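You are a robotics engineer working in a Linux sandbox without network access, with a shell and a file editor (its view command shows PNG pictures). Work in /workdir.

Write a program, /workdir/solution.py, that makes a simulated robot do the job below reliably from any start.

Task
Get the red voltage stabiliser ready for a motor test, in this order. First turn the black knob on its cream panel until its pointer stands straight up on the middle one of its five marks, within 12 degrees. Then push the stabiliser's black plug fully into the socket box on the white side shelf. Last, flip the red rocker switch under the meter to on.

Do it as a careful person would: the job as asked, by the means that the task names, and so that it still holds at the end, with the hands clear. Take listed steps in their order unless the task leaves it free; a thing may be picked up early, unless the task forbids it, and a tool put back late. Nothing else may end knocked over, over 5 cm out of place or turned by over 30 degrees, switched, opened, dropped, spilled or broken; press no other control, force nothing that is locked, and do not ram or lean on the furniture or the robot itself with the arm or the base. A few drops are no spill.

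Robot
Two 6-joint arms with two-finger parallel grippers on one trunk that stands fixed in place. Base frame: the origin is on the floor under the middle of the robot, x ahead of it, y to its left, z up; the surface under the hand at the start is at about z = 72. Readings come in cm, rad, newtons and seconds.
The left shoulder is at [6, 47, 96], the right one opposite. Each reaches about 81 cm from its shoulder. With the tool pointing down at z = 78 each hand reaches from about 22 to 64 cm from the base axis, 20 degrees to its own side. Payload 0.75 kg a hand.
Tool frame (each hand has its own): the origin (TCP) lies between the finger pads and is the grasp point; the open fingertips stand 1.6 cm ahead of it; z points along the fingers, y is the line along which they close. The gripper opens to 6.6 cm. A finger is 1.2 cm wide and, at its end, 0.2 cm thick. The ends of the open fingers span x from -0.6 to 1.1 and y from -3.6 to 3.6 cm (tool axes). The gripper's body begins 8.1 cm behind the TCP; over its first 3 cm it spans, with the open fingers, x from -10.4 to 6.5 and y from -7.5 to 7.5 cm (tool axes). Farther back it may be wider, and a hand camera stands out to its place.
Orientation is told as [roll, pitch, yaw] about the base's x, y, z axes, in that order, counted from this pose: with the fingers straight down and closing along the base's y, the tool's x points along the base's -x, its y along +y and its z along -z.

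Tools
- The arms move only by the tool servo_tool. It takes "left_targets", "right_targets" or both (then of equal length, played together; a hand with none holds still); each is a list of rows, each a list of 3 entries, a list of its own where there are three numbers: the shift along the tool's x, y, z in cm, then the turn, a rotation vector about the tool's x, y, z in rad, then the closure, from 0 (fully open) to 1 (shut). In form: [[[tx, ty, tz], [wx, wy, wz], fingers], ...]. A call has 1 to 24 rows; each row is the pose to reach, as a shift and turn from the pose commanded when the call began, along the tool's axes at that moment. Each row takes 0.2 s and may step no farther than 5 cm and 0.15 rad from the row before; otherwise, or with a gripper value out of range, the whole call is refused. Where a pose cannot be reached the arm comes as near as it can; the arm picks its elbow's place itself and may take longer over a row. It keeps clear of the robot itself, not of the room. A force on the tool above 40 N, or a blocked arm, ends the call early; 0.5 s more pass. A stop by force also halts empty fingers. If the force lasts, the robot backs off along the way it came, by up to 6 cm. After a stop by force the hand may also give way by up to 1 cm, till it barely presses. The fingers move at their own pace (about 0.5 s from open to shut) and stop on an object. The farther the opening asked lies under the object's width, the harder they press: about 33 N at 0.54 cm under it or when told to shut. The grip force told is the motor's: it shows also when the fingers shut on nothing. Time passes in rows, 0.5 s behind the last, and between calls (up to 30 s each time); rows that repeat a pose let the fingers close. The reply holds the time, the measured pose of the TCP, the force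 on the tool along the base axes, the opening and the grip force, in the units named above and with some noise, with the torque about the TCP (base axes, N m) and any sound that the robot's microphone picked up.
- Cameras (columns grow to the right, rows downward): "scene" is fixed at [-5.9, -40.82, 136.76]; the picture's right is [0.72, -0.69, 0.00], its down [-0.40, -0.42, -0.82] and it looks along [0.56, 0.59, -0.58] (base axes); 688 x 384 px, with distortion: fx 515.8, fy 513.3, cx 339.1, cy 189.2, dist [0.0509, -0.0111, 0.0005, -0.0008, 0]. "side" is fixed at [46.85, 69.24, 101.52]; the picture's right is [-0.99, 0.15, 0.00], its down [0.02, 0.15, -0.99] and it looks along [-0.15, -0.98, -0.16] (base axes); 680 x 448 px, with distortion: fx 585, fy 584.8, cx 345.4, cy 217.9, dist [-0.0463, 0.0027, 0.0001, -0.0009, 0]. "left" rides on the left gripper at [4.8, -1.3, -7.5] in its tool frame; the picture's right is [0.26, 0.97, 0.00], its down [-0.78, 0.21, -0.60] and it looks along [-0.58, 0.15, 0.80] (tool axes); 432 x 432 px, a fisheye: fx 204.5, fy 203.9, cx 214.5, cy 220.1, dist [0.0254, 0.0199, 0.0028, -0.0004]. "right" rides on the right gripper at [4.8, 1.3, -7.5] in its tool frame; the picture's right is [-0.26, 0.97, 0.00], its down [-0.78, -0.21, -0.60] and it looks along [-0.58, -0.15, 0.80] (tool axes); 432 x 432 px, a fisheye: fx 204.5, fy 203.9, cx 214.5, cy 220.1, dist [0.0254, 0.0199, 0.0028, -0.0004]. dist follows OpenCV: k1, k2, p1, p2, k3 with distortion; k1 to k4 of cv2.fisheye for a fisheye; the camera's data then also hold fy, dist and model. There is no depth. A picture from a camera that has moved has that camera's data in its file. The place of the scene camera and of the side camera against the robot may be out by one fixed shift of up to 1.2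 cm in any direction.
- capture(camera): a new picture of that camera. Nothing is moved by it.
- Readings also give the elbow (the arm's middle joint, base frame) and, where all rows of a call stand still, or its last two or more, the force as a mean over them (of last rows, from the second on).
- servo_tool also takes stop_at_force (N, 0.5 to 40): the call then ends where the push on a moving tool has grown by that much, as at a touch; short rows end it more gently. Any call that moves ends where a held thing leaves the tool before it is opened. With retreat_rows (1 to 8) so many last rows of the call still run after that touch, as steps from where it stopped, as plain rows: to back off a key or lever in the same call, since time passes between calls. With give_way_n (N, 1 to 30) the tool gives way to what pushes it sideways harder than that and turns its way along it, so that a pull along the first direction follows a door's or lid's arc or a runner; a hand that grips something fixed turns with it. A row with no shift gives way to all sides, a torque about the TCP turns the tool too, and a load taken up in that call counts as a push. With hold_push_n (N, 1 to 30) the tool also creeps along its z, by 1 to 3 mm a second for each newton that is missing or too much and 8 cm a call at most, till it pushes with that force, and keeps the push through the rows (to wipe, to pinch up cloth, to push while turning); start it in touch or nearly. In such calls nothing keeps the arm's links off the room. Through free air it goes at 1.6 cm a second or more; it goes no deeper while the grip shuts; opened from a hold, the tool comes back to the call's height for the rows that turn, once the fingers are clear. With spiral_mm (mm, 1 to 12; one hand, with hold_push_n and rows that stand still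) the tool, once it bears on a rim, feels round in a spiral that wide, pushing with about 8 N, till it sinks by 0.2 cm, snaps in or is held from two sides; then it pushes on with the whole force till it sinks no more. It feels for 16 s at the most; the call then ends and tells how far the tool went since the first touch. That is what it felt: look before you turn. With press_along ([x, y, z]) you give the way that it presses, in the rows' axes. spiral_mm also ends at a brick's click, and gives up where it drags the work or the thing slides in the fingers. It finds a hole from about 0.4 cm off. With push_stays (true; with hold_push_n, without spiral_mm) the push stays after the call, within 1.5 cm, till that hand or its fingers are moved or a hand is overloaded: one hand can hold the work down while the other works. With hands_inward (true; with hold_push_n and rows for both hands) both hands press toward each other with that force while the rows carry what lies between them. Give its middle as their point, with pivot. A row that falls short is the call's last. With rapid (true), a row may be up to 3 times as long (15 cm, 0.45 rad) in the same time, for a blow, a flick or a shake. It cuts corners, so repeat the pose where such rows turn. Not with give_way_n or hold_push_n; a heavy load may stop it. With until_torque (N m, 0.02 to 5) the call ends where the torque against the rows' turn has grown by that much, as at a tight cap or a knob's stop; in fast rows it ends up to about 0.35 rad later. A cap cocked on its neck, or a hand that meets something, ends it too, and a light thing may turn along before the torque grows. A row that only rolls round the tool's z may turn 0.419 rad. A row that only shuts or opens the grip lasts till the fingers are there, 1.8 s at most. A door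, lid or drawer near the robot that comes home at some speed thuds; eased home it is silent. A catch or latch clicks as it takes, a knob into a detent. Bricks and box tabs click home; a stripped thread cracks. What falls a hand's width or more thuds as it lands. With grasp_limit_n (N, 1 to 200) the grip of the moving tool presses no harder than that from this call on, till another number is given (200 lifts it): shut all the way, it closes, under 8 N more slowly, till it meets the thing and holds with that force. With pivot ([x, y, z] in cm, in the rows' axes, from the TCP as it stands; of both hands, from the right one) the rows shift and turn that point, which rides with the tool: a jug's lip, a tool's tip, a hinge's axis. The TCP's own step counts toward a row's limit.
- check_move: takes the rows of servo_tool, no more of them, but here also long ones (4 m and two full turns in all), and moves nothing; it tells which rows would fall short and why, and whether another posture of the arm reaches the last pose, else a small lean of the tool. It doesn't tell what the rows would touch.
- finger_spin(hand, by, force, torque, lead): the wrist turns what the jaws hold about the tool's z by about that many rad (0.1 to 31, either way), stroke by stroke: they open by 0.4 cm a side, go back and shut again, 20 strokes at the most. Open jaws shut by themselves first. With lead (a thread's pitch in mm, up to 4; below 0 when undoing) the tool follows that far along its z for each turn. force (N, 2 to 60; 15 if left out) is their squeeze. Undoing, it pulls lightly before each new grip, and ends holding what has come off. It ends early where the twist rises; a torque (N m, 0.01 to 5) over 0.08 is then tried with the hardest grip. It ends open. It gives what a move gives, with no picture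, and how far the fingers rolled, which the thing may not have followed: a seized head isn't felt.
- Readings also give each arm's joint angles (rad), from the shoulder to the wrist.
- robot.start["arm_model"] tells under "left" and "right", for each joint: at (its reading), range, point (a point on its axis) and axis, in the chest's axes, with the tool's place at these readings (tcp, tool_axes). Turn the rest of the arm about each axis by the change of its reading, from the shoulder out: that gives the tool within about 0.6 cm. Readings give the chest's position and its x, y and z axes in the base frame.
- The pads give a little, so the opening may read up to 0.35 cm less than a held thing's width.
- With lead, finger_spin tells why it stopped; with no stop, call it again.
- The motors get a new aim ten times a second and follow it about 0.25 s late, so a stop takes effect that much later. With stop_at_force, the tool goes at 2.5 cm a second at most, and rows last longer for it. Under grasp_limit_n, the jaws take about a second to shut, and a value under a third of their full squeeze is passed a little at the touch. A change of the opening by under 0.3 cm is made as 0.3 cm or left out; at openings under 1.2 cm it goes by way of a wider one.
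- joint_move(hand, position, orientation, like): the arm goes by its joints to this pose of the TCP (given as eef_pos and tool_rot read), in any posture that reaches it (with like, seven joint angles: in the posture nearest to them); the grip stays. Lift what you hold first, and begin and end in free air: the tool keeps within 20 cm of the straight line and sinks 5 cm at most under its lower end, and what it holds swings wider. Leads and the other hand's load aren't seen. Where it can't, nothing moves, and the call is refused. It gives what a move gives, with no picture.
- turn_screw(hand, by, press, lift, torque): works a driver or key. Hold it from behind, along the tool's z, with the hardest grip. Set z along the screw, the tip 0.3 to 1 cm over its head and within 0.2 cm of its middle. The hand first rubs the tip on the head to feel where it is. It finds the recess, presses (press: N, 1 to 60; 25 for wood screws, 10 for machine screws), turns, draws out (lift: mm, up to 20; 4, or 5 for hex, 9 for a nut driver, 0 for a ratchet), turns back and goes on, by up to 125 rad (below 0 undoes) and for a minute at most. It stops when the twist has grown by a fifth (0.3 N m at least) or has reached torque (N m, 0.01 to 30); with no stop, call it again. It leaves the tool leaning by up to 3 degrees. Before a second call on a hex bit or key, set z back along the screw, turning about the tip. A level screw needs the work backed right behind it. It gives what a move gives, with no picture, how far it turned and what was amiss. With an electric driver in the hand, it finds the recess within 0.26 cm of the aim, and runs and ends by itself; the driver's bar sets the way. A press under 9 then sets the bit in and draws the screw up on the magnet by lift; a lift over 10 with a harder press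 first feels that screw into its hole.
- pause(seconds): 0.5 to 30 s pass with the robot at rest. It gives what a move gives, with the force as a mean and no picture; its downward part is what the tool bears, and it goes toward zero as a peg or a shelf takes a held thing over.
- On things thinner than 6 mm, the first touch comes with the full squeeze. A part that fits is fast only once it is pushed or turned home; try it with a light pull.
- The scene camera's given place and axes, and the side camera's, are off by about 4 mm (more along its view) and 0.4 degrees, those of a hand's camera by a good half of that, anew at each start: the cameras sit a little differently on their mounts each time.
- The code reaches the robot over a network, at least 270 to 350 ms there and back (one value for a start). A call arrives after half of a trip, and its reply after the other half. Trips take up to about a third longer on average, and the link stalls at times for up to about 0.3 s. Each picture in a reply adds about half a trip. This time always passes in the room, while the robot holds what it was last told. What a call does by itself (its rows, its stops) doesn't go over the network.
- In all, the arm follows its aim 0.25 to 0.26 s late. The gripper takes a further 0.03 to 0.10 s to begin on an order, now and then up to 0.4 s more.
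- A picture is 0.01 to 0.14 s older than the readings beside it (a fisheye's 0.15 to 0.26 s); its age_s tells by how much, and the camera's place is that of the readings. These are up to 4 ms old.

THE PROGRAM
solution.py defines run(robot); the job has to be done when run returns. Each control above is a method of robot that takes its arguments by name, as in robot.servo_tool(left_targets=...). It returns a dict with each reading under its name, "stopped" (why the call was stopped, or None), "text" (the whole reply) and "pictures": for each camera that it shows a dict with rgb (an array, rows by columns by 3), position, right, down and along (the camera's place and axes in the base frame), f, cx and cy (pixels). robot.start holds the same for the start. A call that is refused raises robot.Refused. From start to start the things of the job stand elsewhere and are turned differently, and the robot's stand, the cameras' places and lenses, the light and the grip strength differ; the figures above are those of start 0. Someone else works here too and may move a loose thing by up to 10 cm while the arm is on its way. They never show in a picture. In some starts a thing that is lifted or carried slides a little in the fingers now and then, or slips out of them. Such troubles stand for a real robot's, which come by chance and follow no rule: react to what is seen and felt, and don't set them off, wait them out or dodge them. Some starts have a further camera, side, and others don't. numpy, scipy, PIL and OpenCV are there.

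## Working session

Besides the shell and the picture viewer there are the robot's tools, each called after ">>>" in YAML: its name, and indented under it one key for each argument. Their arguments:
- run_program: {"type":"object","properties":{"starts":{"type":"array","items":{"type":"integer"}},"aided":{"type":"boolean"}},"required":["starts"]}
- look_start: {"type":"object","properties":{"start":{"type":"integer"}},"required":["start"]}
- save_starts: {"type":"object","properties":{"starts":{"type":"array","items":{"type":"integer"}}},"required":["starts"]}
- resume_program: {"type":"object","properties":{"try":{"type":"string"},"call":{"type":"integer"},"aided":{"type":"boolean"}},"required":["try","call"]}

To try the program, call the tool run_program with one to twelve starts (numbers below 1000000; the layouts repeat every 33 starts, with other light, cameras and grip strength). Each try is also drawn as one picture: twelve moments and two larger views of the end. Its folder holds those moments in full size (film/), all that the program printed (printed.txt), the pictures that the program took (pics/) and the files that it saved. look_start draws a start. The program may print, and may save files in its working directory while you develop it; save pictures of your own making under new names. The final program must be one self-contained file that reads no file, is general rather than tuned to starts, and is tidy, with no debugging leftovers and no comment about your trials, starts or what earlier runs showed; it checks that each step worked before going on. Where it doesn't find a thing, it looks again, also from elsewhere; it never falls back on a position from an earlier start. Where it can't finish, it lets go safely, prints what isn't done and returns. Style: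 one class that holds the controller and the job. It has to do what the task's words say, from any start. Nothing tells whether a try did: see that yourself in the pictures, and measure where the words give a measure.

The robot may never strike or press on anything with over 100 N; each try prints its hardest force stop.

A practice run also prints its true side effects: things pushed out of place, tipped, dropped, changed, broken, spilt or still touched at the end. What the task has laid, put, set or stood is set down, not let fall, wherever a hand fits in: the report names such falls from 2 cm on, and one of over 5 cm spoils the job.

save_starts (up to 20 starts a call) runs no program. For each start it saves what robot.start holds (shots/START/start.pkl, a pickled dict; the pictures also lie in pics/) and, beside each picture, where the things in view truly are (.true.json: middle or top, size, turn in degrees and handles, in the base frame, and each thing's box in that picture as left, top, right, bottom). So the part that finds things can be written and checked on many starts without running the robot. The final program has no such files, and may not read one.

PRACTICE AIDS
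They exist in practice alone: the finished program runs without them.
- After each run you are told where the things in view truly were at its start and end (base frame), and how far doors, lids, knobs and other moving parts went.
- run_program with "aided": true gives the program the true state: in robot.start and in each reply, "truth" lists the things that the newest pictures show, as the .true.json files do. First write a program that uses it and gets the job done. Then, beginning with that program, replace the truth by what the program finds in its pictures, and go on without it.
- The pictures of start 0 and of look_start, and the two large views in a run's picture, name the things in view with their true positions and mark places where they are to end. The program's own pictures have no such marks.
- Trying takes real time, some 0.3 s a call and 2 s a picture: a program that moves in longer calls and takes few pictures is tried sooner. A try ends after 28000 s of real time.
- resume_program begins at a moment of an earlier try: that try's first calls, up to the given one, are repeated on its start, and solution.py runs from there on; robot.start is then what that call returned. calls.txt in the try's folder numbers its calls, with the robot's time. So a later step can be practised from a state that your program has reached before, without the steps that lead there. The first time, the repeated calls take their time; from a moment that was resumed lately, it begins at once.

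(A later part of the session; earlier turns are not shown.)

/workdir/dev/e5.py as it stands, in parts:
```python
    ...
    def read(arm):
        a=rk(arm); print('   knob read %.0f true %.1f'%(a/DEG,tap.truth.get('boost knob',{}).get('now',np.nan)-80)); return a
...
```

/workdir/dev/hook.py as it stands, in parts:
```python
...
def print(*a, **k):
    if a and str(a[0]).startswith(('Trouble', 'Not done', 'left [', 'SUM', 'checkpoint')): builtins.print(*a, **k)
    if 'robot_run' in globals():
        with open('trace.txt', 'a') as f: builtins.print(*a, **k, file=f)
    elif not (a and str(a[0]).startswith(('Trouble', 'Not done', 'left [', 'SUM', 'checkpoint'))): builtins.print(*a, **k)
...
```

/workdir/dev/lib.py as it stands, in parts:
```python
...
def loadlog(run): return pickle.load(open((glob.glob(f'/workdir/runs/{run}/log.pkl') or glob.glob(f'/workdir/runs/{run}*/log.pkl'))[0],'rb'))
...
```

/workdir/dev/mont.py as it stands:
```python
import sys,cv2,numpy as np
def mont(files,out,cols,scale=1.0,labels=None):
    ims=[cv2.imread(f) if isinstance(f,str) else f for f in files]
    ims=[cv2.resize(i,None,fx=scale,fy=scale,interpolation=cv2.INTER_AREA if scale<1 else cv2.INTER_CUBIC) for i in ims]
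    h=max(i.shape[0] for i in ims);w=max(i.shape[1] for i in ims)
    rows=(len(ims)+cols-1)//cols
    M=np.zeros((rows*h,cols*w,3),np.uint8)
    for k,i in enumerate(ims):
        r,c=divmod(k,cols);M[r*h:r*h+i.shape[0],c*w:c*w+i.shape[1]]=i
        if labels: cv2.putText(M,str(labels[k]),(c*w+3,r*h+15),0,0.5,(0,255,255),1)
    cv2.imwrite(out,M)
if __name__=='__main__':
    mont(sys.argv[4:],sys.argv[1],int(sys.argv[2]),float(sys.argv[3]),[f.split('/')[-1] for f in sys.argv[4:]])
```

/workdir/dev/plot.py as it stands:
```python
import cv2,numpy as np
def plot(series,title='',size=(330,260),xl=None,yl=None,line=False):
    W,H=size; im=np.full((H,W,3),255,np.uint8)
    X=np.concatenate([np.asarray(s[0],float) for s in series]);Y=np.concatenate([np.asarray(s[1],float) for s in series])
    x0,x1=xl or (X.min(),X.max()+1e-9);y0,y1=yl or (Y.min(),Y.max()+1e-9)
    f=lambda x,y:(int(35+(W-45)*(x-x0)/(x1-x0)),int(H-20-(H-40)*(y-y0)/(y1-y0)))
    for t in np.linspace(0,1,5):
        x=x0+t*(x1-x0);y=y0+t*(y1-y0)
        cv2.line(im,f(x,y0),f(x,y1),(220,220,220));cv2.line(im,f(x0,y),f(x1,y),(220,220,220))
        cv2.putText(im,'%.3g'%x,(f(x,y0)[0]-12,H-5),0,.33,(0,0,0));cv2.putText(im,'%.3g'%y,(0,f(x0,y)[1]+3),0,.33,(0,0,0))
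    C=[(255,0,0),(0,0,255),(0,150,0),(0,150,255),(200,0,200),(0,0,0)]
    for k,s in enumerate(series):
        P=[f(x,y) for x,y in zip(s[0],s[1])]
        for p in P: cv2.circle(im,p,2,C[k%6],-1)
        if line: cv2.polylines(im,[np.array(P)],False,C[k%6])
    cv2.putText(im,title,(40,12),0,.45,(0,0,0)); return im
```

```bash
cd /workdir; cat src/70_plug* src/80_switch* src/90_run*; cat dev/hook.py dev/w.py dev/w2.py dev/w3.py dev/w4.py
```

```text
    # ------------------------------------------------------------------------ taking the plug

    def socket_plan(self, grip, least=0.4):
        """The best way to put the plug in with this grip: merit, first posture, turn in the socket."""
        options = []
        for turn in (0, np.pi):
            seat = self.socket @ pose(UP * SEATED, UP * turn) @ grip
            options.append(self.plan(self.left, [lifted(seat, 4), seat, backed(seat, 3)], 1, least) + (turn,))
        return max(options, key=lambda option: option[0])

    def socket_grips(self):
        """The grips with which the plug can be put in, each with its merit."""
        grips = [plug_grip(side, tilt * DEG) for side in (1, -1) for tilt in (35, 31, 39, 43)]
        return [(merit, grip) for grip in grips for merit in self.socket_plan(grip)[:1] if merit > -1]

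    def take_plan(self, arm, plug, grip, opening):
        """The way to take the plug with this grip, or with one a little higher if that has no room.

        Gives the merit, the first posture and the grip.
        """
        solids = [(self.panel, *CASE)] + [(self.socket, *box) for box in FURNITURE]
        for higher in (0, 0.3, 0.55) if opening > 4 else (0,):
            tool = plug @ lifted(grip, higher)
            fingers = np.vstack([apply(backed(tool, back), finger_edges(opening)) for back in (0, 1, 2)])
            if min(box_distance(fingers, *solid).min() for solid in solids) > 0.15:
                poses = [backed(tool, 5), tool, lifted(tool, max(CARRY_HEIGHT - plug[2, 3], 1.5))]
                merit, q = self.plan(arm, poses, np.clip(plug[2, 3] - BENCH, 0, 3))
                return merit - higher, q, lifted(grip, higher)
        return -np.inf, None, grip

    def pick_plan(self, plug, grips, turns=(0,)):
        """The best of these grips for taking the plug: merit, first posture, grip.

        The hand may come askew by one of these turns; the shutting fingers then turn the plug.
        """
        options = [(-np.inf, None, None)]
        for (worth, grip), turn in itertools.product(grips, turns):
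            merit, q, grip = self.take_plan(self.left, plug, pose(turn=UP * turn * DEG) @ grip, WIDE)
            options.append((min(merit, worth) + 0.2 * (merit + worth) - 0.04 * abs(turn), q, grip))
        return max(options, key=lambda option: option[0])

    def take_plug(self, arm, plug, q, grip, opening=WIDE):
        """Go to the plug, looking at it on the way, shut the fingers on it and lift it."""
        if not self.travel(arm, q):
            raise RuntimeError("there is no way to the plug")
        for back in (2.3, 0):
            plug, fit = self.see_plug(self.look(arm), plug)
            if fit < 0.48:
                raise RuntimeError("the plug isn't where it was")
            if not back:
                self.set_fingers(arm, opening)
            self.settle(arm, backed(plug @ grip, back), 0.25)
        self.set_fingers(arm, SHUT)
        if abs(self.opening(arm) - (3.3 if opening > 4 else 0.9)) > 0.5:
            self.let_go(arm, opening)
            raise RuntimeError("the fingers missed the plug")
        arm.holding, self.grip = self.opening(arm), inv(plug) @ self.tool(arm)
        self.lift_plug(arm)

    def lift_plug(self, arm):
        rise = CARRY_HEIGHT - self.held(arm)[2, 3]
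        if rise > 0.5:
            self.glide(arm, lifted(self.tool(arm), rise), free=False)

    def carry(self, arm, q):
        """Take what the hand holds to a posture, straight if the arm can do that."""
        path = follow(arm, self.joints(arm), line(self.tool(arm), forward(arm, q), 1.5, 0.08), 0.03)
        if path is None or np.abs(path[-1] - q).max() > 0.1 or self.clearance(arm, path, floor=0).min() < 0.5:
            return self.travel(arm, q)
        return self.drive(arm, path)

    def stands(self, plug, grips):
        """Poses on the bench from which these grips can take the plug, however its cord turns it.

        Gives the best ones, each with its worth.
        """
        turns, stands = np.arange(-80, 81, 20), []
        middle = np.clip(apply(inv(self.panel), plug[:3, 3]), (-8, PIN_END, 10), (0, PIN_END, 21))
        for x, z in itertools.product((-2.5, 0, 2.5, 5), (-3, 0, 3)):
            place = apply(self.panel, middle + (x, 0, z))
            poses = [pose(place, UP * (bearing(plug[:3, 0]) + turn * DEG)) for turn in turns]
            merits = np.clip([self.pick_plan(T, grips)[0] for T in poses], 0, 1)
            for turn, T in zip(turns[2:-2], poses[2:-2]):
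                likely = np.exp(-((turns - 0.7 * turn) / 35) ** 2) + 0.05
                stands.append((10 * np.average(merits, weights=likely) - 0.25 * gap(plug, T)[0] - 0.02 * abs(turn), T))
        return sorted(stands, key=lambda stand: -stand[0])[:24]

    def stand_plan(self, arm, grip, stands):
        """The best way to set the plug down on one of these stands: merit, first posture, stand."""
        options = []
        for worth, stand in stands:
            merit, q = self.plan(arm, [lifted(stand @ grip, 2.5), stand @ grip, backed(stand @ grip, 4)], 2)
            options.append((min(merit, 1) + worth, q, stand))
        return max(options, key=lambda option: option[0])

    def stand_plug(self, arm, stands):
        """Set the plug down on the bench."""
        self.lift_plug(arm)
        _, q, stand = self.stand_plan(arm, self.grip, stands)
        if q is None or not self.carry(arm, q):
            raise RuntimeError("there is no place to set the plug down")
        self.glide(arm, stand @ self.grip, free=False)
        self.plug_place = stand[:3, 3]
        self.let_go(arm)

    def restand_plan(self, plug, stands):
        """The best way to take the plug for setting it down again: arm, first posture, grip, opening."""
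        holds = [(0.02 * tilt + 0.1 * opening, plug_grip(side, tilt * DEG), opening)
                 for side in (1, -1) for tilt in (35, 25, 12) for opening in (WIDE, 4.8)]
        holds += [(-2 - 0.02 * abs(roll), sleeve_grip(side, tilt * DEG, roll * DEG), 2.4)
                  for side, tilt in ((1, 40), (1, 25), (1, 10), (-1, 10), (-1, 25)) for roll in (0, 15, -15, 30, -30)]
        options = [(-np.inf,)]
        for arm, (worth, grip, opening) in itertools.product(self.arms, holds):
            merit, q, grip = self.take_plan(arm, plug, grip, opening)
            if q is not None:
                options.append((min(merit, 1) + worth + self.stand_plan(arm, grip, stands)[0], arm, q, grip, opening))
        best = max(options, key=lambda option: option[0])
        if np.isinf(best[0]):
            raise RuntimeError("the plug is out of reach")
        return best[1:]

    def restand_plug(self, plug, grips):
        """Move a plug that can't be taken for the socket as it stands."""
        self.restands += 1
        self.park(self.left)
        stands = self.stands(plug, grips)
        arm, q, grip, opening = self.restand_plan(plug, stands)
        if not arm.calibrated:
            self.study_panel(arm)
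        self.take_plug(arm, plug, q, grip, opening)
        self.stand_plug(arm, stands)

    # ------------------------------------------------------------------------ plugging in

    def see_held(self, arm, view):
        """Measure how the plug sits in the fingers, where it may have slid."""
        tool, held = view.place @ inv(arm.mount), inv(self.grip)
        guess = tool @ facing(held[:3, 3] * (1, 0, 1), held[:3, 2] * (1, 0, 1), held[:3, 0] * (0, 1, 0))
        plug, fit = self.fit(view, plug_shape, guess, (0.15, 0.3, 0.3, 0.12, 0.03, 0.03), 15)
        if fit < 0.68:
            wider = self.fit(view, plug_shape, guess, (0.15, 0.8, 0.8, 0.4, 0.03, 0.03), 30)
            plug, fit = max((plug, fit + 0.04), wider, key=lambda found: found[1])
        if fit < 0.45:
            raise RuntimeError("the plug can't be made out in the fingers")
        self.grip = inv(plug) @ tool
        hide_plug(view, plug)

    def align_plug(self, arm, turn):
        """Hold the pins straight over the holes; gives the socket's pose as the hand sees it."""
        socket = self.socket @ pose(turn=UP * turn)
        for height in (PIN_END + 1.5, PIN_END + 0.8, PIN_END + 0.8, PIN_END + 0.8):
            self.settle(arm, lifted(socket, height) @ self.grip, 0.2, inv(self.grip)[:3, 3])
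            view = self.look(arm)
            self.see_held(arm, view)
            seen = self.see_socket(arm, view)
            socket = pose((self.socket if seen is None else seen)[:3, 3], self.socket[:3, :3]) @ pose(turn=UP * turn)
            far, askew = gap(self.held(arm), lifted(socket, PIN_END + 0.8))
            if far < 0.4 and askew < 3 * DEG:
                break
        return socket

    def push_plug(self, arm, socket):
        """Lower the plug and push it home; if it sinks without a snap, wiggle it to find the holes.

        The arm stretches a little as it bears down, so it aims that much short.
        """
        inward = bearing(arm.shoulder - socket[:3, 3])

        def over(height, aside=0.12, way=0.0):
            return pose((aside * np.cos(inward + way), aside * np.sin(inward + way), height)) @ socket @ self.grip

        for height, within in ((PIN_END, 0.25), (SEATED + 0.5, 0.13)):
            self.settle(arm, over(height), within, inv(self.grip)[:3, 3])
        for depth in np.arange(1, 7) * 0.35:
            if not self.latched and (inv(socket) @ self.held(arm))[2, 3] > SEATED - 0.35:
                self.glide(arm, over(SEATED - depth), free=False)
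        for aside, way in [(0.1, 0)] + [(0.35, way * DEG) for way in range(0, 360, 60)]:
            if not self.latched:
                self.glide(arm, over(SEATED - 0.2, aside, way), free=False)

    def insert_plug(self, arm):
        """Carry the plug over and push it home; after a miss, lift it and aim again."""
        self.see_held(arm, self.look(arm))
        if apply(self.grip, FINGERTIP)[2] > 0.75:
            raise RuntimeError("the plug has slid too far in the fingers")
        _, q, turn = self.socket_plan(self.grip, 0)
        if q is None or not self.carry(arm, q):
            raise RuntimeError("there is no way to the socket with this grip")
        for _ in range(4):
            self.push_plug(arm, self.align_plug(arm, turn))
            if not self.latched:
                self.glide(arm, lifted(self.tool(arm), 2.5), free=False, step=0.4)
            if self.latched:
                return
        raise RuntimeError("the plug doesn't go home")

    def plug_shows(self, arm, seat):
        """Whether the plug is seen in its seat, from where the hand is or else from other sides."""
        target = seat[:3, 3]
        for turn in (None, 20, -20, 0):
            if turn is None or self.view_from(arm, target, bearing(target - arm.shoulder), (turn,), (50, 60), (7, 10)):
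                if self.fit(self.look(arm), plug_shape, seat, [0.3] * 3 + [0.03] * 3, 15)[1] > 0.5:
                    return True
        return False

    def plug_in(self):
        """Put the plug in with the hand on the socket's side, or first stand it where that hand can."""
        arm, views = self.left, self.room_views()
        if not arm.calibrated or not self.sighted("panel"):
            self.study_panel(arm)
        if self.sighted("socket") < 2:
            self.study_socket(arm)
        grips = self.socket_grips()
        plug = self.find_plug(arm, views)
        merit, q, grip = self.pick_plan(plug, grips, (0, 9, -9))
        if merit < 0.3 - 0.7 * self.restands:
            self.restand_plug(plug, grips)
        else:
            self.take_plug(arm, plug, q, grip)
            self.insert_plug(arm)
            seat = self.held(arm)
            self.let_go(arm)
            self.latched = self.latched and self.plug_shows(arm, seat)

    # ------------------------------------------------------------------------ the switch

    def rocker_plan(self, arm):
        """The best way to press the rocker: merit, first posture, the tool's pitch and heading."""
        options = []
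        for pitch, turn in itertools.product((34, 28, 39), (0, 12, -12, 24, -24)):
            touch = rocker_touch(self.panel, pitch * DEG, turn * DEG, 0.3)
            merit, q = self.plan(arm, [backed(touch, 5), touch], 2)
            options.append((merit - 0.02 * abs(turn), q, pitch * DEG, turn * DEG))
        return max(options, key=lambda option: option[0])

    def press_rocker(self, arm):
        """Poke the rocker's upper half with the shut fingertips, deeper each time, until it clicks.

        The first stroke stops short of it. Each stroke aims off by as much as the one before has strayed.
        """
        _, q, pitch, turn = self.rocker_plan(arm)
        if q is None or not self.travel(arm, q):
            raise RuntimeError("the switch is out of reach")
        panel = aim = self.panel_at_hand(arm)
        self.set_fingers(arm, SHUT)
        for height in (1.5, 0.35, 0.1, -0.15):
            self.glide(arm, rocker_touch(aim, pitch, turn, 3), free=False)
            touch = rocker_touch(aim, pitch, turn, height)
            if self.heard or not self.glide(arm, touch, free=False, step=0.4) or self.heard:
                break
            strayed = apply(inv(panel) @ self.tool(arm), FINGERTIP) - ROCKER - ROCKER_ON
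            aim = aim @ pose(-strayed * (1, 1, 0))
        self.glide(arm, rocker_touch(panel, pitch, turn, 2))
        self.withdraw(arm)

    def switch_on(self):
        """Make sure that the knob is still set, then press the rocker until the lamp is lit."""
        arm = max(self.arms, key=lambda arm: self.rocker_plan(arm)[0])
        self.study_panel(arm)
        if abs(self.read_panel(arm, pointer_angle, KNOB)) > 10 * DEG:
            self.knob_set = False
            raise RuntimeError("the knob has left its mark")
        for _ in range(3):
            self.press_rocker(arm)
            if self.read_panel(arm, lamp_lit, LAMP):
                self.powered = True
                return
        raise RuntimeError("the lamp stays dark")

    # ------------------------------------------------------------------------ the job

    def steps_left(self):
        steps = [(self.knob_set, self.set_knob, "the knob isn't set"),
                 (self.latched, self.plug_in, "the plug isn't in"),
                 (self.powered, self.switch_on, "the switch isn't on")]
        return [(step, text) for done, step, text in steps if not done]

    def clear_hands(self):
        """Set down what a hand holds, and take both arms out of the way."""
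        for arm in self.arms:
            if arm.holding and not self.latched:
                self.stand_plug(arm, self.stands(self.held(arm), self.socket_grips()))
            if arm.closure:
                self.let_go(arm)
        for arm in self.arms:
            self.park(arm)

    def attempt(self, step, *arguments):
        """Run a step; tells whether it went through."""
        try:
            step(*arguments)
        except (RuntimeError, self.robot.Refused) as trouble:
            print("Trouble:", trouble)
            return False
        return True

    def do(self):
        """Do the first step that is still open, and start it afresh if something goes wrong."""
        for arm in self.arms:
            self.fit_mount(arm)
        smooth = self.attempt(self.survey)
        for _ in range(16):
            if not self.steps_left():
                break
            smooth = (self.attempt(self.clear_hands) and (smooth or self.attempt(self.survey))
                      and self.attempt(self.steps_left()[0][0]))
        if not self.attempt(self.clear_hands):
            for arm in self.arms:
                self.attempt(self.let_go, arm)
                self.attempt(self.park, arm)
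        for _, text in self.steps_left():
            print("Not done:", text)


def run(robot):
    Job(robot).do()


# ---- development hooks (never part of the final program)
import pickle, time
np.set_printoptions(precision=2, suppress=True, linewidth=170)
import builtins
def print(*a, **k):
    if a and str(a[0]).startswith(('Trouble', 'Not done', 'left [', 'SUM', 'checkpoint')): builtins.print(*a, **k)
    if 'robot_run' in globals():
        with open('trace.txt', 'a') as f: builtins.print(*a, **k, file=f)
    elif not (a and str(a[0]).startswith(('Trouble', 'Not done', 'left [', 'SUM', 'checkpoint'))): builtins.print(*a, **k)
class Tap:
    def __init__(self, robot):
        globals()['robot_run'] = 1; self._r = robot; self.start = robot.start; self.Refused = robot.Refused; self.log = []; self.truth = {}
        self._note('start', {}, robot.start)
    def _note(self, name, kw, rep):
        for t in rep.get('truth') or []: self.truth[t['name']] = t
        self.log.append(dict(call=name, kw=kw, rep=dict(rep)))
    def __getattr__(self, name):
        def call(**kw):
            rep = getattr(self._r, name)(**kw); self._note(name, kw, rep)
            if rep.get('stopped'): print('   [call %d %s stopped: %s]' % (len([l for l in self.log if 'call' in l]) - 1, name, rep['stopped']))
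            return rep
        return call
def true_frames(T):
    v=T['voltage stabiliser']; a=v['yaw']*DEG; n=np.array([-np.sin(a),np.cos(a),0])
    panel=facing(np.r_[v['centre'][:2],72]+14.55*n,n,np.cross(UP,n))
    socket=pose(np.r_[T['socket']['centre'][:2],73.4],UP*T['socket']['yaw']*DEG)
    p=T['stabiliser plug']; plug=pose(np.r_[p['centre'][:2],p['centre'][2]+.85],UP*p['yaw']*DEG)@pose((0,1.0,0))
    return panel,socket,plug
def watch(job, tap):
    fit0 = job.fit
    def fit(view, shape, guess, spread, radius):
        T, q = fit0(view, shape, guess, spread, radius)
        k = max(i for i, l in enumerate(tap.log) if l.get('call') in ('capture', 'start'))
        d = twist(guess, T)
        tap.log.append(dict(fit=shape.__name__, pic=k, hand=getattr(getattr(view, 'arm', None), 'hand', None), place=view.place.copy(), guess=guess, spread=spread, radius=radius, T=T, q=q, free=np.packbits(view.free > 0)))
        print('   fit#%d %s q=%.2f moved %s %s' % (len(tap.log) - 1, shape.__name__[:-6], q, d[:3], (d[3:] / DEG).round(1)))
        return T, q
    job.fit = fit
    def traced(name):
        f = getattr(job, name)
        def g(*a, **k):
            print('>', name, *[x.hand if hasattr(x, 'hand') else round(x, 2) for x in a if hasattr(x, 'hand') or isinstance(x, float)], 'call', len([l for l in tap.log if 'call' in l]) - 1)
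            return f(*a, **k)
        setattr(job, name, g)
    for name in TRACE:
        if hasattr(job, name): traced(name)
TRACE = 'turn_knob set_knob plug_in switch_on survey find_plug confirm_plug take_plug restand_plug stand_plug push_plug press_rocker'.split()
def finish(job, tap):
    tap.log.append(dict(end=1, offset=[a.offset for a in job.arms], mount=[a.mount for a in job.arms], panel=job.panel, socket=job.socket))
    print('offsets', *[(a.offset / DEG).round(1) for a in job.arms])
    pickle.dump(tap.log, open('log.pkl', 'wb'))
def checkpoint(job, tap, name, **extra):
    import copy
    state={k:v for k,v in job.__dict__.items() if k!='robot' and not callable(v)}; state['now']={k:v for k,v in job.now.items() if k not in('pictures','truth')}
    call=len([l for l in tap.log if 'call' in l])-1
    tap.log.append(dict(checkpoint=name,at=call,state=pickle.dumps((state,extra,tap.truth,[k for k in tap.start['pictures']]))))
    print('checkpoint',name,'call',call)
def restore(robot,blob):
    import base64,zlib
    state,extra,truth,cams=pickle.loads(zlib.decompress(base64.b64decode(blob))); tap=Tap(robot); tap.truth=truth; tap.start=dict(robot.start,pictures={k:None for k in cams})
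    j=Job.__new__(Job); j.__dict__.update(state); j.robot=tap; watch(j,tap); return j,tap,extra
def rel(j,tap):
    P,S,G=true_frames(tap.truth); S=S if (S[:3,0]@j.socket[:3,0])>0 else S@pose(turn=UP*np.pi)
    d=inv(S)@G; return 'true plug in socket %s yaw %.1f tilt %d'%(d[:3,3],bearing(d[:3,0])/DEG,tap.truth['stabiliser plug']['tilt'])
def run(robot):
    tap=Tap(robot); j=Job(tap); watch(j,tap)
    try: j.do()
    finally:
        finish(j,tap); t=open('trace.txt').read()
        print('SUM',{k:t.count('> '+k) for k in 'turn_knob find_plug confirm_plug restand_plug take_plug push_plug press_rocker'.split()})
def run(robot):
    tap=Tap(robot); j=Job(tap); watch(j,tap)
    push0,drive0=j.push_plug,j.drive; state={}
    def push(arm,socket):
        state['s']=socket; note()
        try: push0(arm,socket)
        finally: state.clear()
    def note():
        view=j.look(j.left); d=inv(state['s'])@j.held(j.left)
        P,S,G=true_frames(tap.truth); S=S if (S[:3,0]@state['s'][:3,0])>0 else S@pose(turn=UP*np.pi); t=inv(S)@G
        print('   est',d[:3,3],(rotvec(d)/DEG).round(1),'true',t[:3,3],'yaw %.1f tilt %d'%(bearing(t[:3,0])/DEG,tap.truth['stabiliser plug']['tilt']),'F',j.now['left_contact_force'],j.heard,'q',j.joints(j.left)[3:])
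    def drive(arm,path,free=True):
        r=drive0(arm,path,free)
        if state: note()
        return r
    j.push_plug,j.drive=push,drive
    j.switch_on=lambda:setattr(j,'powered',True)
    j.set_knob=lambda:setattr(j,'knob_set',True)
    try: j.do()
    finally:
        finish(j,tap); t=open('trace.txt').read()
        print('SUM',{k:t.count('> '+k) for k in 'turn_knob find_plug confirm_plug restand_plug take_plug push_plug press_rocker'.split()})
def run(robot):
    tap=Tap(robot); j=Job(tap); watch(j,tap)
    push0,drive0=j.push_plug,j.drive; state={}
    def push(arm,socket):
        state['s']=socket; note()
        a=np.random.uniform(0,6.28); print('   est: error way %.0f'%(a/DEG)); socket=socket@pose((0.38*np.cos(a),0.38*np.sin(a),0))
        try: push0(arm,socket)
        finally: state.clear()
    def note():
        view=j.look(j.left); d=inv(state['s'])@j.held(j.left)
        P,S,G=true_frames(tap.truth); S=S if (S[:3,0]@state['s'][:3,0])>0 else S@pose(turn=UP*np.pi); t=inv(S)@G
        print('   est',d[:3,3],(rotvec(d)/DEG).round(1),'true',t[:3,3],'yaw %.1f tilt %d'%(bearing(t[:3,0])/DEG,tap.truth['stabiliser plug']['tilt']),'F',j.now['left_contact_force'],j.heard,'q',j.joints(j.left)[3:])
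    def drive(arm,path,free=True):
        r=drive0(arm,path,free)
        if state: note()
        return r
    j.push_plug,j.drive=push,drive
    j.switch_on=lambda:setattr(j,'powered',True)
    j.set_knob=lambda:setattr(j,'knob_set',True)
    try: j.do()
    finally:
        finish(j,tap); t=open('trace.txt').read()
        print('SUM',{k:t.count('> '+k) for k in 'turn_knob find_plug confirm_plug restand_plug take_plug push_plug press_rocker'.split()})
# drop the plug at a chosen point of the carry
FRACTION = {FR}
def run(robot):
    tap=Tap(robot); j=Job(tap); watch(j,tap)
    key=round(robot.start['left_eef_pos'][0]*100+robot.start['right_eef_pos'][1]*100)
    carry0=j.carry; state={}
    def carry(arm,q):
        if state: return carry0(arm,q)
        state['done']=1
        a=j.tool(arm); b=forward(arm,q)
        xs=[apply(inv(j.socket),(blend(a,b,t)@inv(j.grip))[:3,3])[0] for t in np.linspace(0,1,101)]
        want=FRACTION[key%len(FRACTION)]; t=np.argmin(np.abs(np.array(xs)-want))/100
        j.glide(arm,blend(a,b,t),step=1.5)
        print('checkpoint drop at socket-frame',apply(inv(j.socket),j.held(arm)[:3,3]))
        j.now=tap.servo_tool(left_targets=[[[0,0,0],[0,0,0],0.3]]*5)
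        j.send(arm,[arm.aim]*4)
    j.carry=carry
    room0=j.room_views
    def room():
        v=room0()
        p=tap.truth['stabiliser plug']; P,S,G=true_frames(tap.truth); print('checkpoint: plug in socket frame',apply(inv(j.socket),G[:3,3]).round(1),'yaw %.0f tilt %.0f'%(p['yaw'],p['tilt']))
        return v
    j.room_views=room
    j.switch_on=lambda:setattr(j,'powered',True)
    j.set_knob=lambda:setattr(j,'knob_set',True)
    try: j.do()
    finally:
        finish(j,tap); t=open('trace.txt').read()
        print('SUM',{k:t.count('> '+k) for k in 'find_plug confirm_plug restand_plug take_plug push_plug'.split()})
```

```bash
cd /workdir; cat dev/lib.py; ls runs | tail -40; ls runs/030* | head -30
```

```text
import sys,os,pickle,json,glob; sys.path.insert(0,'/workdir/dev')
exec(compile(''.join(open(_f).read() for _f in sorted(glob.glob('/workdir/src/*.py'))),'SRC','exec'))
exec(open('/workdir/dev/hook.py').read()); exec(open('/workdir/dev/cam.py').read())
from mont import mont
from plot import plot
camT=camera_place; toolT=tool_reading
def loadstart(s):
    st=pickle.load(open(f'/workdir/shots/{s}/start.pkl','rb')); st['truth']=[t for f in glob.glob(f'/workdir/shots/{s}/pics/*.true.json') for t in json.load(open(f))['things']]
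    return st
def truth(s): return true_frames({t['name']:t for t in loadstart(s%33)['truth']})
def loadlog(run): return pickle.load(open((glob.glob(f'/workdir/runs/{run}/log.pkl') or glob.glob(f'/workdir/runs/{run}*/log.pkl'))[0],'rb'))
def overlay(view,shape,T,half=None,size=432,gain=1.4,others=(),label=None):
    o,px,n=drawn(view,shape,T)
    c=(px.min(0)+px.max(0))/2; half=half or max(20,(px.max(0)-px.min(0)).max()*.6); k=size/(2*half)
    M=np.array([[k,0,size/2-k*c[0]],[0,k,size/2-k*c[1]]])
    rgb=view.rgb[...,::-1]*gain; rgb=rgb.copy(); rgb[...,0]+=40*(1-view.free)
    im=np.clip(cv2.warpAffine(rgb,M,(size,size),flags=cv2.INTER_CUBIC),0,255).astype(np.uint8)
    for sh,TT,col in list(others)+[(shape,T,None)]:
        o,px,n=drawn(view,sh,TT)
        for p,kind in zip(px,o[:,6]):
            q=M@np.r_[p,1]; cv2.circle(im,(int(q[0]*16),int(q[1]*16)),18,col or [(0,255,0),(0,255,255),(255,0,255)][int(kind)],-1,cv2.LINE_AA,4)
    if label: cv2.putText(im,label,(3,13),0,.45,(255,255,0))
    return im
def startviews(st,cams=('scene','side','left','right')):
    V={}
    for k in cams:
        v=make_view(st['pictures'][k],camT(st['pictures'][k]))
        if k in HANDS: hide_fingers(v,toolT(st,k),6.6)
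        V[k]=v
    return V
def logview(L,i):
    l=L[i]; pic=L[l['pic']]['rep']['pictures'][l['hand']]; v=make_view(pic,l['place']); v.free=np.unpackbits(l['free']).reshape(v.free.shape).astype(np.float32); return v
def showfits(run,ids=None,size=300,cols=5,gain=1.4,out='dev/m.png',half=None):
    L=loadlog(run); ids=ids or [i for i,l in enumerate(L) if 'fit' in l]
    mont([overlay(logview(L,i),globals()[L[i]['fit']],L[i]['T'],size=size,gain=gain,half=half,label='%d q%.2f'%(i,L[i]['q'])) for i in ids],out,cols)
def setq(j,a,q):
    T=forward(a,q); j.now[a.hand+'_joint angles']=np.insert(q*a.sign,2,0); j.now[a.hand+'_eef_pos']=T[:3,3]; j.now[a.hand+'_tool_rot']=Rotation.from_matrix(T[:3,:3]@TOOL_DOWN).as_euler('xyz')
def mock(s):
    st=loadstart(s); j=Job(SimpleNamespace(start=st)); j.now=dict(st); j.panel,j.socket,j.plug=truth(s)
    for a in j.arms:
        a.mount=a.told_mount; inward=-np.sign(a.shoulder[1]); setq(j,a,postures(a,aimed(a.shoulder+(23*np.cos(.4),inward*23*np.sin(.4),8),inward*.4,75*DEG,0))[0])
    return j
023_start54
024_start29
024_start45
024_start49
024_start54
024_start7
025_start55
025_start57
025_start58
025_start59
026_start60
026_start61
026_start63
027_start19
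027_start2
027_start23
027_start31
028_start22
028_start24
028_start27
028_start28
029_start88
029_start90
029_start91
029_start92
029_start93
029_start94
029_start96
029_start97
029_start98
030_start100
030_start101
030_start102
030_start105
030_start114
030_start116
030_start122
030_start128
030_start129
030_start131
runs/030_start100:
calls.txt
film
film.png
log.pkl
pics
printed.txt
solution.py
trace.txt

runs/030_start101:
calls.txt
film
film.png
log.pkl
pics
printed.txt
solution.py
trace.txt

runs/030_start102:
calls.txt
film
film.png
log.pkl
pics
printed.txt
solution.py
trace.txt
```

```bash
cd /workdir; head -90 runs/030_start131/trace.txt; cat dev/p3.py dev/p4.py dev/tr.py
```

```text
> survey call 0
> set_knob call 2
   fit#5 panel q=0.84 moved [ 0.55  0.29 -1.73] [0.6 3.8 0.1]
   fit#8 panel q=0.78 moved [-0.27 -0.06  0.15] [-0.1 -0.2 -0. ]
   fit#10 panel q=0.79 moved [-0.09 -0.    0.05] [-0.1  0.  -0.1]
> turn_knob left 0.72 call 7
   fit#15 panel q=0.80 moved [-0.55  0.23 -0.24] [ 0.4  0.7 -0.7]
   fit#25 panel q=0.74 moved [ 0.01 -0.07  0.05] [-0.4 -0.1 -0.1]
> turn_knob left 0.7 call 20
   fit#28 panel q=0.79 moved [-0.04  0.03  0.01] [-0.2 -0.1 -0. ]
   fit#36 panel q=0.76 moved [ 0.01 -0.03  0.06] [ 0.3 -0.5 -0. ]
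> plug_in call 32
   fit#44 socket q=0.73 moved [0.32 1.3  0.08] [ 1.   1.1 -0.6]
   fit#47 socket q=0.76 moved [ 0.01 -0.01 -0.07] [0.  0.5 0.2]
> find_plug left call 38
   fit#50 plug q=0.84 moved [0.04 0.02 0.04] [-1.   0.4  0.5]
   fit#51 plug q=0.43 moved [-0.14  0.37  0.38] [11.3 -2.5  7.9]
> confirm_plug left call 40
   fit#54 plug q=0.84 moved [0. 0. 0.] [-0.1  0.2  0. ]
   fit#55 plug q=0.71 moved [-0.12 -0.08 -0.29] [-2.9  0.6  0.1]
   fit#56 plug q=0.71 moved [ 0.03  0.02 -0.04] [-1.3  0.5  0.2]
   fit#57 plug q=0.59 moved [ 0.14  0.12 -0.31] [1.5 0.8 2.3]
> restand_plug call 42
> take_plug left 6.6 call 43
   fit#61 plug q=0.72 moved [-0.07  0.05  0.02] [ 2.6 -1.7  1.2]
   fit#64 plug q=0.73 moved [ 0.05 -0.02 -0.05] [ 0.1 -0.6 -0. ]
> stand_plug left call 50
> plug_in call 56
> find_plug left call 58
   fit#78 plug q=0.82 moved [0.03 0.02 0.03] [-1.   0.8  0.4]
   fit#79 plug q=0.39 moved [ 0.02 -0.03  0.01] [ 0.3  0.6 -0.7]
   fit#80 plug q=0.78 moved [0.08 0.07 0.14] [ 1.2  1.7 -0.4]
   fit#81 plug q=0.44 moved [-0.78 -0.33  0.08] [ 2.7  0.3 -5.7]
   fit#82 plug q=0.48 moved [-0.12  0.15  0.01] [-0.3  0.2  0.6]
> confirm_plug left call 60
   fit#85 plug q=0.82 moved [0. 0. 0.] [-0.3  0.3  0.1]
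   fit#86 plug q=0.73 moved [-0.04 -0.05 -0.21] [-2.9 -1.   0.8]
   fit#87 plug q=0.73 moved [-0.  0.  0.] [-0.8  0.7  0.8]
   fit#88 plug q=0.61 moved [ 0.08  0.12 -0.27] [1.4 1.9 2.3]
> take_plug left call 62
   fit#91 plug q=0.70 moved [-0.07 -0.03 -0.06] [ 2.1 -1.5  1.1]
   fit#94 plug q=0.72 moved [ 0.1  -0.15 -0.07] [ 2.   0.5 -0.1]
   fit#99 plug q=0.75 moved [0.02 0.19 0.19] [ 0.1 -0.7  0.5]
   fit#103 plug q=0.83 moved [ 0.04 -0.09 -0.09] [ 1.2 -0.3 -0.1]
   fit#104 socket q=0.76 moved [ 0.02  0.06 -0.03] [-0.2  0.  -0.2]
   fit#110 plug q=0.84 moved [ 0.03 -0.01 -0.  ] [ 0.2 -0.5 -0. ]
   fit#111 socket q=0.73 moved [ 0.02 -0.01 -0.01] [0.1 0.1 0. ]
> push_plug left call 78
   fit#132 plug q=0.87 moved [0.04 0.01 0.11] [ 1.8  0.1 -0.2]
   fit#133 socket q=0.74 moved [ 0.02 -0.01  0.01] [-0.1 -0.  -0.1]
   fit#139 plug q=0.87 moved [0.03 0.   0.  ] [ 0.2  0.  -0.1]
   fit#140 socket q=0.75 moved [ 0.03 -0.02 -0.01] [-0.1  0.2  0. ]
> push_plug left call 103
   [call 114 servo_tool stopped: stopped in row 5 (left hand): the force on the tool passed its limit at 40 N (the readings are from after the stop); the commanded pose is now the measured one]
   fit#165 plug q=0.91 moved [0.02 0.1  0.12] [ 1.7 -0.  -0.3]
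   fit#166 socket q=0.76 moved [-0.   -0.08 -0.03] [ 0.1 -0.1 -0. ]
   fit#171 plug q=0.88 moved [0.01 0.   0.  ] [ 0.1 -0.2 -0.2]
   fit#172 socket q=0.73 moved [-0.01 -0.05 -0.02] [ 0.  -0.1 -0.2]
> push_plug left call 131
   fit#193 plug q=0.79 moved [0.06 0.02 0.09] [-4.9 -0.6 -1. ]
   fit#194 socket q=0.74 moved [ 0.01  0.02 -0.01] [-0.2  0.1 -0.1]
   fit#197 plug q=0.82 moved [ 0.06 -0.    0.01] [ 0.4 -0.8 -0.8]
   fit#198 socket q=0.74 moved [ 0.03 -0.02 -0.  ] [-0.   0.1 -0.1]
> push_plug left call 153
Trouble: the plug doesn't go home
> stand_plug left call 171
> survey call 177
> plug_in call 177
> find_plug left call 179
   fit#227 plug q=0.53 moved [-0.1  -0.03 -0.07] [-0.6 -0.6 -0.7]
   fit#228 plug q=0.57 moved [-0.98 -1.22  0.43] [-3.7  2.6 -3.7]
   fit#229 plug q=0.70 moved [0.24 0.2  0.22] [-4.5  0.8 -9.3]
   fit#230 plug q=0.57 moved [0.09 0.22 0.32] [-5.2  0.5 -6.8]
   fit#231 plug q=0.64 moved [-0.03  0.    0.02] [ 0.1 -0.3  0.1]
   fit#232 plug q=0.72 moved [0.1  0.13 0.22] [ 0.6 -1.2 10.9]
   fit#233 plug q=0.50 moved [-0.   -0.    0.02] [ 0.3 -0.2  0.1]
> confirm_plug left call 181
   fit#236 plug q=0.73 moved [0.01 0.06 0.09] [ 0.1 -0.8  0.1]
   fit#237 plug q=0.76 moved [-0.05  0.02  0.23] [ 2.   0.4 -1.1]
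   fit#238 plug q=0.62 moved [ 0.    0.08 -0.08] [-3.5  0.7  3.8]
   fit#239 plug q=0.59 moved [-0.29  0.06 -0.39] [-4.3 -0.6 -4.2]
> restand_plug call 183
Trouble: the plug is out of reach
> survey call 184
> plug_in call 184
> find_plug left call 186
   fit#245 plug q=0.54 moved [-0.1   0.   -0.07] [ 0.  -1.  -0.1]
   fit#246 plug q=0.50 moved [-1.28 -1.14 -0.61] [-1.   0.8 18.1]
   fit#247 plug q=0.64 moved [ 0.02 -0.05 -0.04] [ 1.7 -0.6  1.3]
   fit#248 plug q=0.63 moved [ 0.07  0.01 -0.02] [-0.3 -1.   0.8]
# plug pose in the socket frame (by the program's own belief) for each call of a push
exec(open('dev/lib.py').read())
L=loadlog(sys.argv[1]); a0,a1=int(sys.argv[2]),int(sys.argv[3]); end=L[-1]; arm=describe_arm(L[0]['rep'],'left'); off=end['offset'][0]; mount=end['mount'][0]
k=-1; grip=None; S=None
for l in L:
    if l.get('fit')=='plug_shape' and l['spread'][0]==0.15: grip=inv(l['T'])@l['place']@inv(mount)
    if l.get('fit')=='socket_shape': S=l['T']
    if 'call' not in l: continue
    k+=1
    if not a0<=k<=a1 or grip is None: continue
    if l['call']=='capture': print(k,'cap grip',apply(grip,FINGERTIP),'tilt %.0f'%(np.arccos(-grip[2,2])/DEG)); continue
    r=l['rep']; q=polished(arm,np.delete(r['left_joint angles'],2)*arm.sign,tool_reading(r,'left'))+off
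    P=inv(S)@forward(arm,q)@inv(grip); P=P if P[0,0]>0 else P@pose(turn=UP*np.pi)
    print(k,len(l['kw'].get('left_targets',[])),P[:3,3],(rotvec(P)/DEG).round(1),'op',r['left_opening'],'gf',r['left_grasp_force'],'F',r['left_contact_force'],'|F| %.0f'%np.linalg.norm(r['left_contact_force']),[x for x in r['text'].split('\n') if 'heard' in x] or '','STOP' if r['stopped'] else '')
# all pushes: belief of plug place (radial outward, sideways, height) and Fz per call
exec(open('dev/lib.py').read())
for d in sorted(glob.glob('runs/0[2-9][0-9]_start*')):
    name=os.path.basename(d)
    if not any(name.startswith(p) for p in sys.argv[1:]): continue
    t=open(d+('/trace.txt' if os.path.exists(d+'/trace.txt') else '/printed.txt')).read(); calls=[int(x) for x in re.findall(r'> push_plug left call (\d+)',t)]
    L=loadlog(name); end=L[-1]; arm=describe_arm(L[0]['rep'],'left'); off=end['offset'][0]; mount=end['mount'][0]
    k=-1; grip=None; S=None; on=False; seq=[]
    for l in L:
        if l.get('fit')=='plug_shape' and l['spread'][0]==0.15: grip=inv(l['T'])@l['place']@inv(mount); 
        if l.get('fit')=='socket_shape': S=l['T']; cap=L[l['pic']]; place=l['place']
        if 'call' not in l: continue
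        k+=1
        if k-1 in calls:
            on=True; seq=[]; T0=forward(arm,polished(arm,np.delete(last['left_joint angles'],2)*arm.sign,tool_reading(last,'left'))+off); fix=place@inv(mount)@inv(T0)
        if l['call']!='capture' and 'left_joint angles' in l['rep']: last=l['rep']
        if not on: continue
        r=l['rep']; q=polished(arm,np.delete(r['left_joint angles'],2)*arm.sign,tool_reading(r,'left'))+off
        p=(fix@forward(arm,q)@inv(grip))[:3,3]-S[:3,3]; o=unit((S[:3,3]-arm.shoulder)*(1,1,0)); F=np.array(r['left_contact_force'])
        s='snap' in r['text']
        if p[2]<2.5: seq.append('%+.2f %+.2f %.2f F%+d,%d%s%s'%(p@o,p@np.cross(UP,o),p[2],F@o,F[2],' SNAP' if s else '',' STOP' if r['stopped'] else ''))
        if s or len(seq)>7: on=False; print(name[:3],name[9:],'R%.0f gf%.0f'%(np.linalg.norm((S[:3,3]-arm.shoulder)[:2]),r['left_grasp_force']),'|'.join(seq))
exec(open('dev/lib.py').read())
L=loadlog(sys.argv[1]); C=[l for l in L if 'call' in l]; a0=int(sys.argv[2]); a1=int(sys.argv[3]) if len(sys.argv)>3 else 999
for k,l in enumerate(C):
    if not a0<=k<=a1: continue
    r=l['rep']; p=[t for t in r.get('truth') or [] if t['name']=='stabiliser plug']; ps=' plug %s y%.0f t%.0f'%(p[0]['centre'],p[0]['yaw'],p[0]['tilt']) if p else ''
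    if l['call']=='capture': print(k,'  cap',l['kw']['camera'],ps); continue
    h='left' if 'left_targets' in l['kw'] or l['kw'].get('hand')=='left' else 'right'; T=tool_reading(r,h)
    print(k,h[0],len(l['kw'].get(h+'_targets',[])),'t%.0f'%r['clock'],T[:3,3].round(1),'az%.0f tilt%.0f'%(bearing(T[:3,2])/DEG,np.arccos(-T[2,2])/DEG),'op',r[h+'_opening'],'F',r[h+'_contact_force'],{a:b for a,b in l['kw'].items() if 'targets' not in a and a!='press_along'} or '',[x for x in r['text'].split('\n') if 'heard' in x] or '',(r['stopped'] or '')[:70])
```

View /workdir/runs/030_start131/film.png

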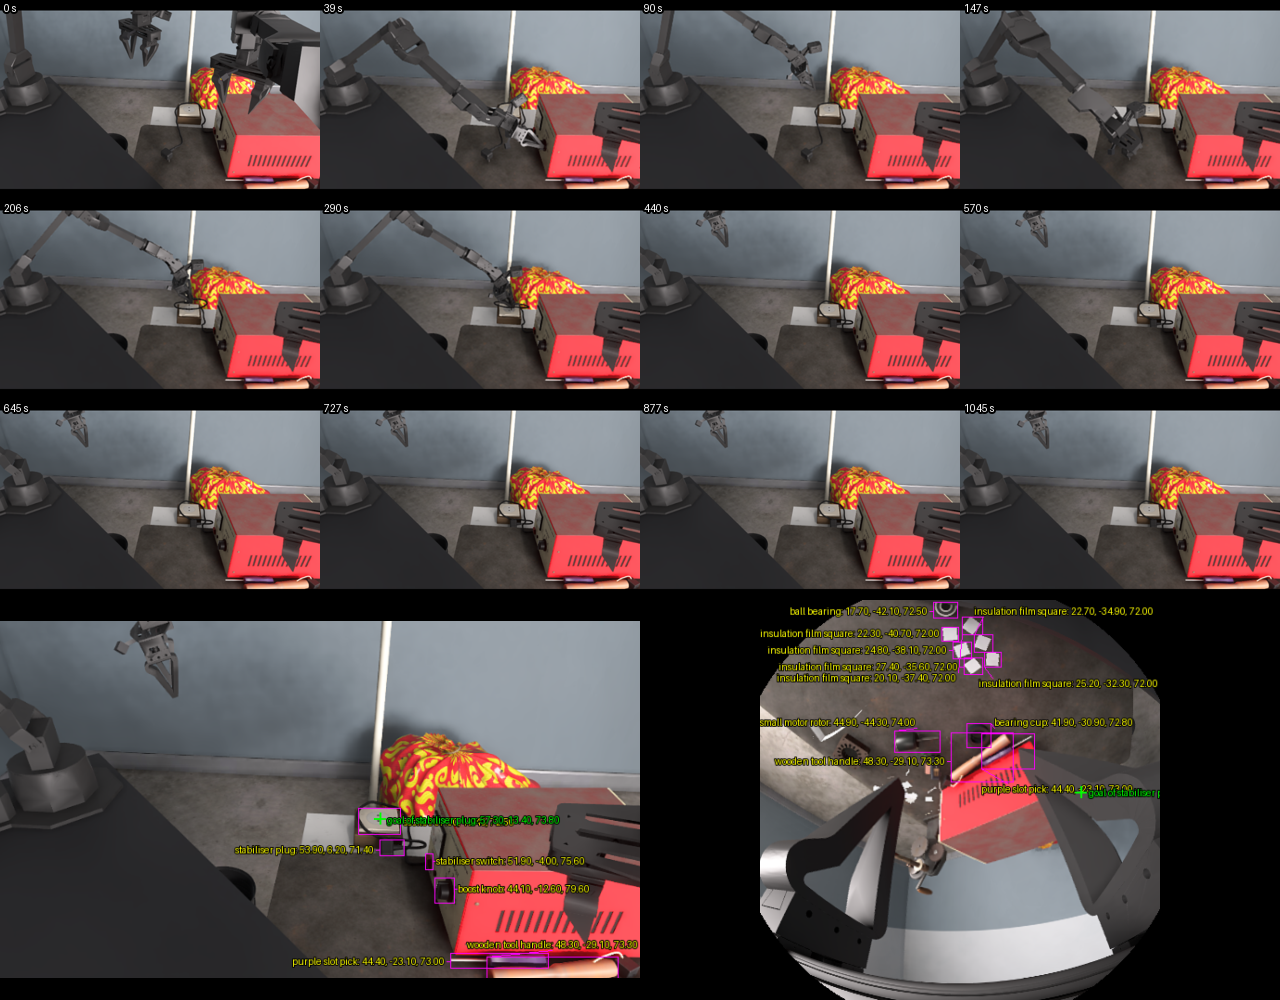

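```bash
cd /workdir; python dev/tr.py 030_start131 165 182; cat > dev/g2.py <<'E'
exec(open('dev/lib.py').read())
L=loadlog(sys.argv[1]); C=[l for l in L if 'call' in l]
ims=[]
for k in map(int,sys.argv[2:]):
    l=C[k]
    for n,p in l['rep']['pictures'].items():
        im=np.clip(np.asarray(p['rgb'])[...,::-1]*1.4,0,255).astype(np.uint8); im=cv2.resize(im,(432,432)) ; cv2.putText(im,'%d %s'%(k,n),(3,13),0,.45,(255,255,0)); ims.append(im)
mont(ims,'dev/m.png',3)
E
python - <<'E'
exec(open('/workdir/dev/lib.py').read())
L=loadlog('030_start131'); C=[l for l in L if 'call' in l]
print([(k,l['kw']['camera']) for k,l in enumerate(C) if l['call']=='capture'][:50])
E
```

```text
165 l 4 t369 [57.4 13.4 75.9] az-46 tilt33 op 3.37 F [1.7, -2.2, 7.7]   
166 l 3 t370 [57.6 13.4 75.8] az-45 tilt33 op 3.3 F [-16.9, 11.4, 6.1]   
167 l 3 t372 [57.6 13.4 75.6] az-45 tilt32 op 3.3 F [-23.9, 16.6, 11.9]   
168 l 3 t373 [57.7 13.3 75.6] az-46 tilt32 op 3.3 F [-21.9, 12.9, 15.8]   
169 l 3 t375 [57.6 13.4 75.6] az-46 tilt32 op 3.3 F [10.8, -7.7, -1.0]   
170 l 3 t376 [57.8 13.8 76.4] az-46 tilt34 op 3.31 F [16.6, -9.9, -11.1]   
171 l 9 t379 [57.9 13.9 79.7] az-45 tilt34 op 3.31 F [17.6, -8.9, -10.4]   
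172 l 12 t386 [49.5  3.1 78.4] az-45 tilt33 op 3.3 F [-11.9, 15.6, 4.7]   
173 l 6 t389 [49.2  2.6 75.9] az-45 tilt33 op 3.3 F [-6.8, 10.5, 7.3]   
174 l 3 t390 [49.2  2.6 76. ] az-45 tilt33 op 3.3 F [-0.2, 2.6, -4.9]   
175 l 4 t392 [49.4  2.6 76. ] az-44 tilt33 op 6.6 F [-0.1, 3.1, -4.5]   
176 l 8 t395 [47.7  3.9 80.2] az-44 tilt33 op 6.6 F [10.8, -12.1, -8.5]   
177 l 20 t400 [ 27.   37.6 104.1] az-28 tilt17 op 6.6 F [11.0, -5.2, 4.1]   
178   cap scene 
179   cap side 
180 l 19 t408 [45.4  6.2 83.1] az-46 tilt31 op 6.6 F [-9.8, 11.7, 4.8]   
181   cap left 
182 l 17 t427 [47.2  5.2 79.9] az16 tilt34 op 6.6 F [-12.4, 16.7, 4.3]   
[(4, 'left'), (6, 'left'), (7, 'left'), (11, 'left'), (20, 'left'), (22, 'left'), (29, 'left'), (33, 'scene'), (34, 'side'), (36, 'left'), (38, 'left'), (40, 'left'), (42, 'left'), (45, 'left'), (47, 'left'), (57, 'scene'), (58, 'side'), (60, 'left'), (62, 'left'), (64, 'left'), (66, 'left'), (70, 'left'), (73, 'left'), (78, 'left'), (98, 'left'), (103, 'left'), (127, 'left'), (131, 'left'), (151, 'left'), (153, 'left'), (178, 'scene'), (179, 'side'), (181, 'left'), (183, 'left'), (185, 'scene'), (186, 'side'), (188, 'left'), (190, 'left'), (192, 'scene'), (193, 'side'), (195, 'left'), (197, 'left'), (199, 'scene'), (200, 'side'), (202, 'left'), (204, 'left'), (206, 'scene'), (207, 'side'), (209, 'left'), (211, 'left')]
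```

```bash
cd /workdir; python dev/g2.py 030_start131 38 40 60 70 73 78 127 181 183
```

```text
(no output)
```

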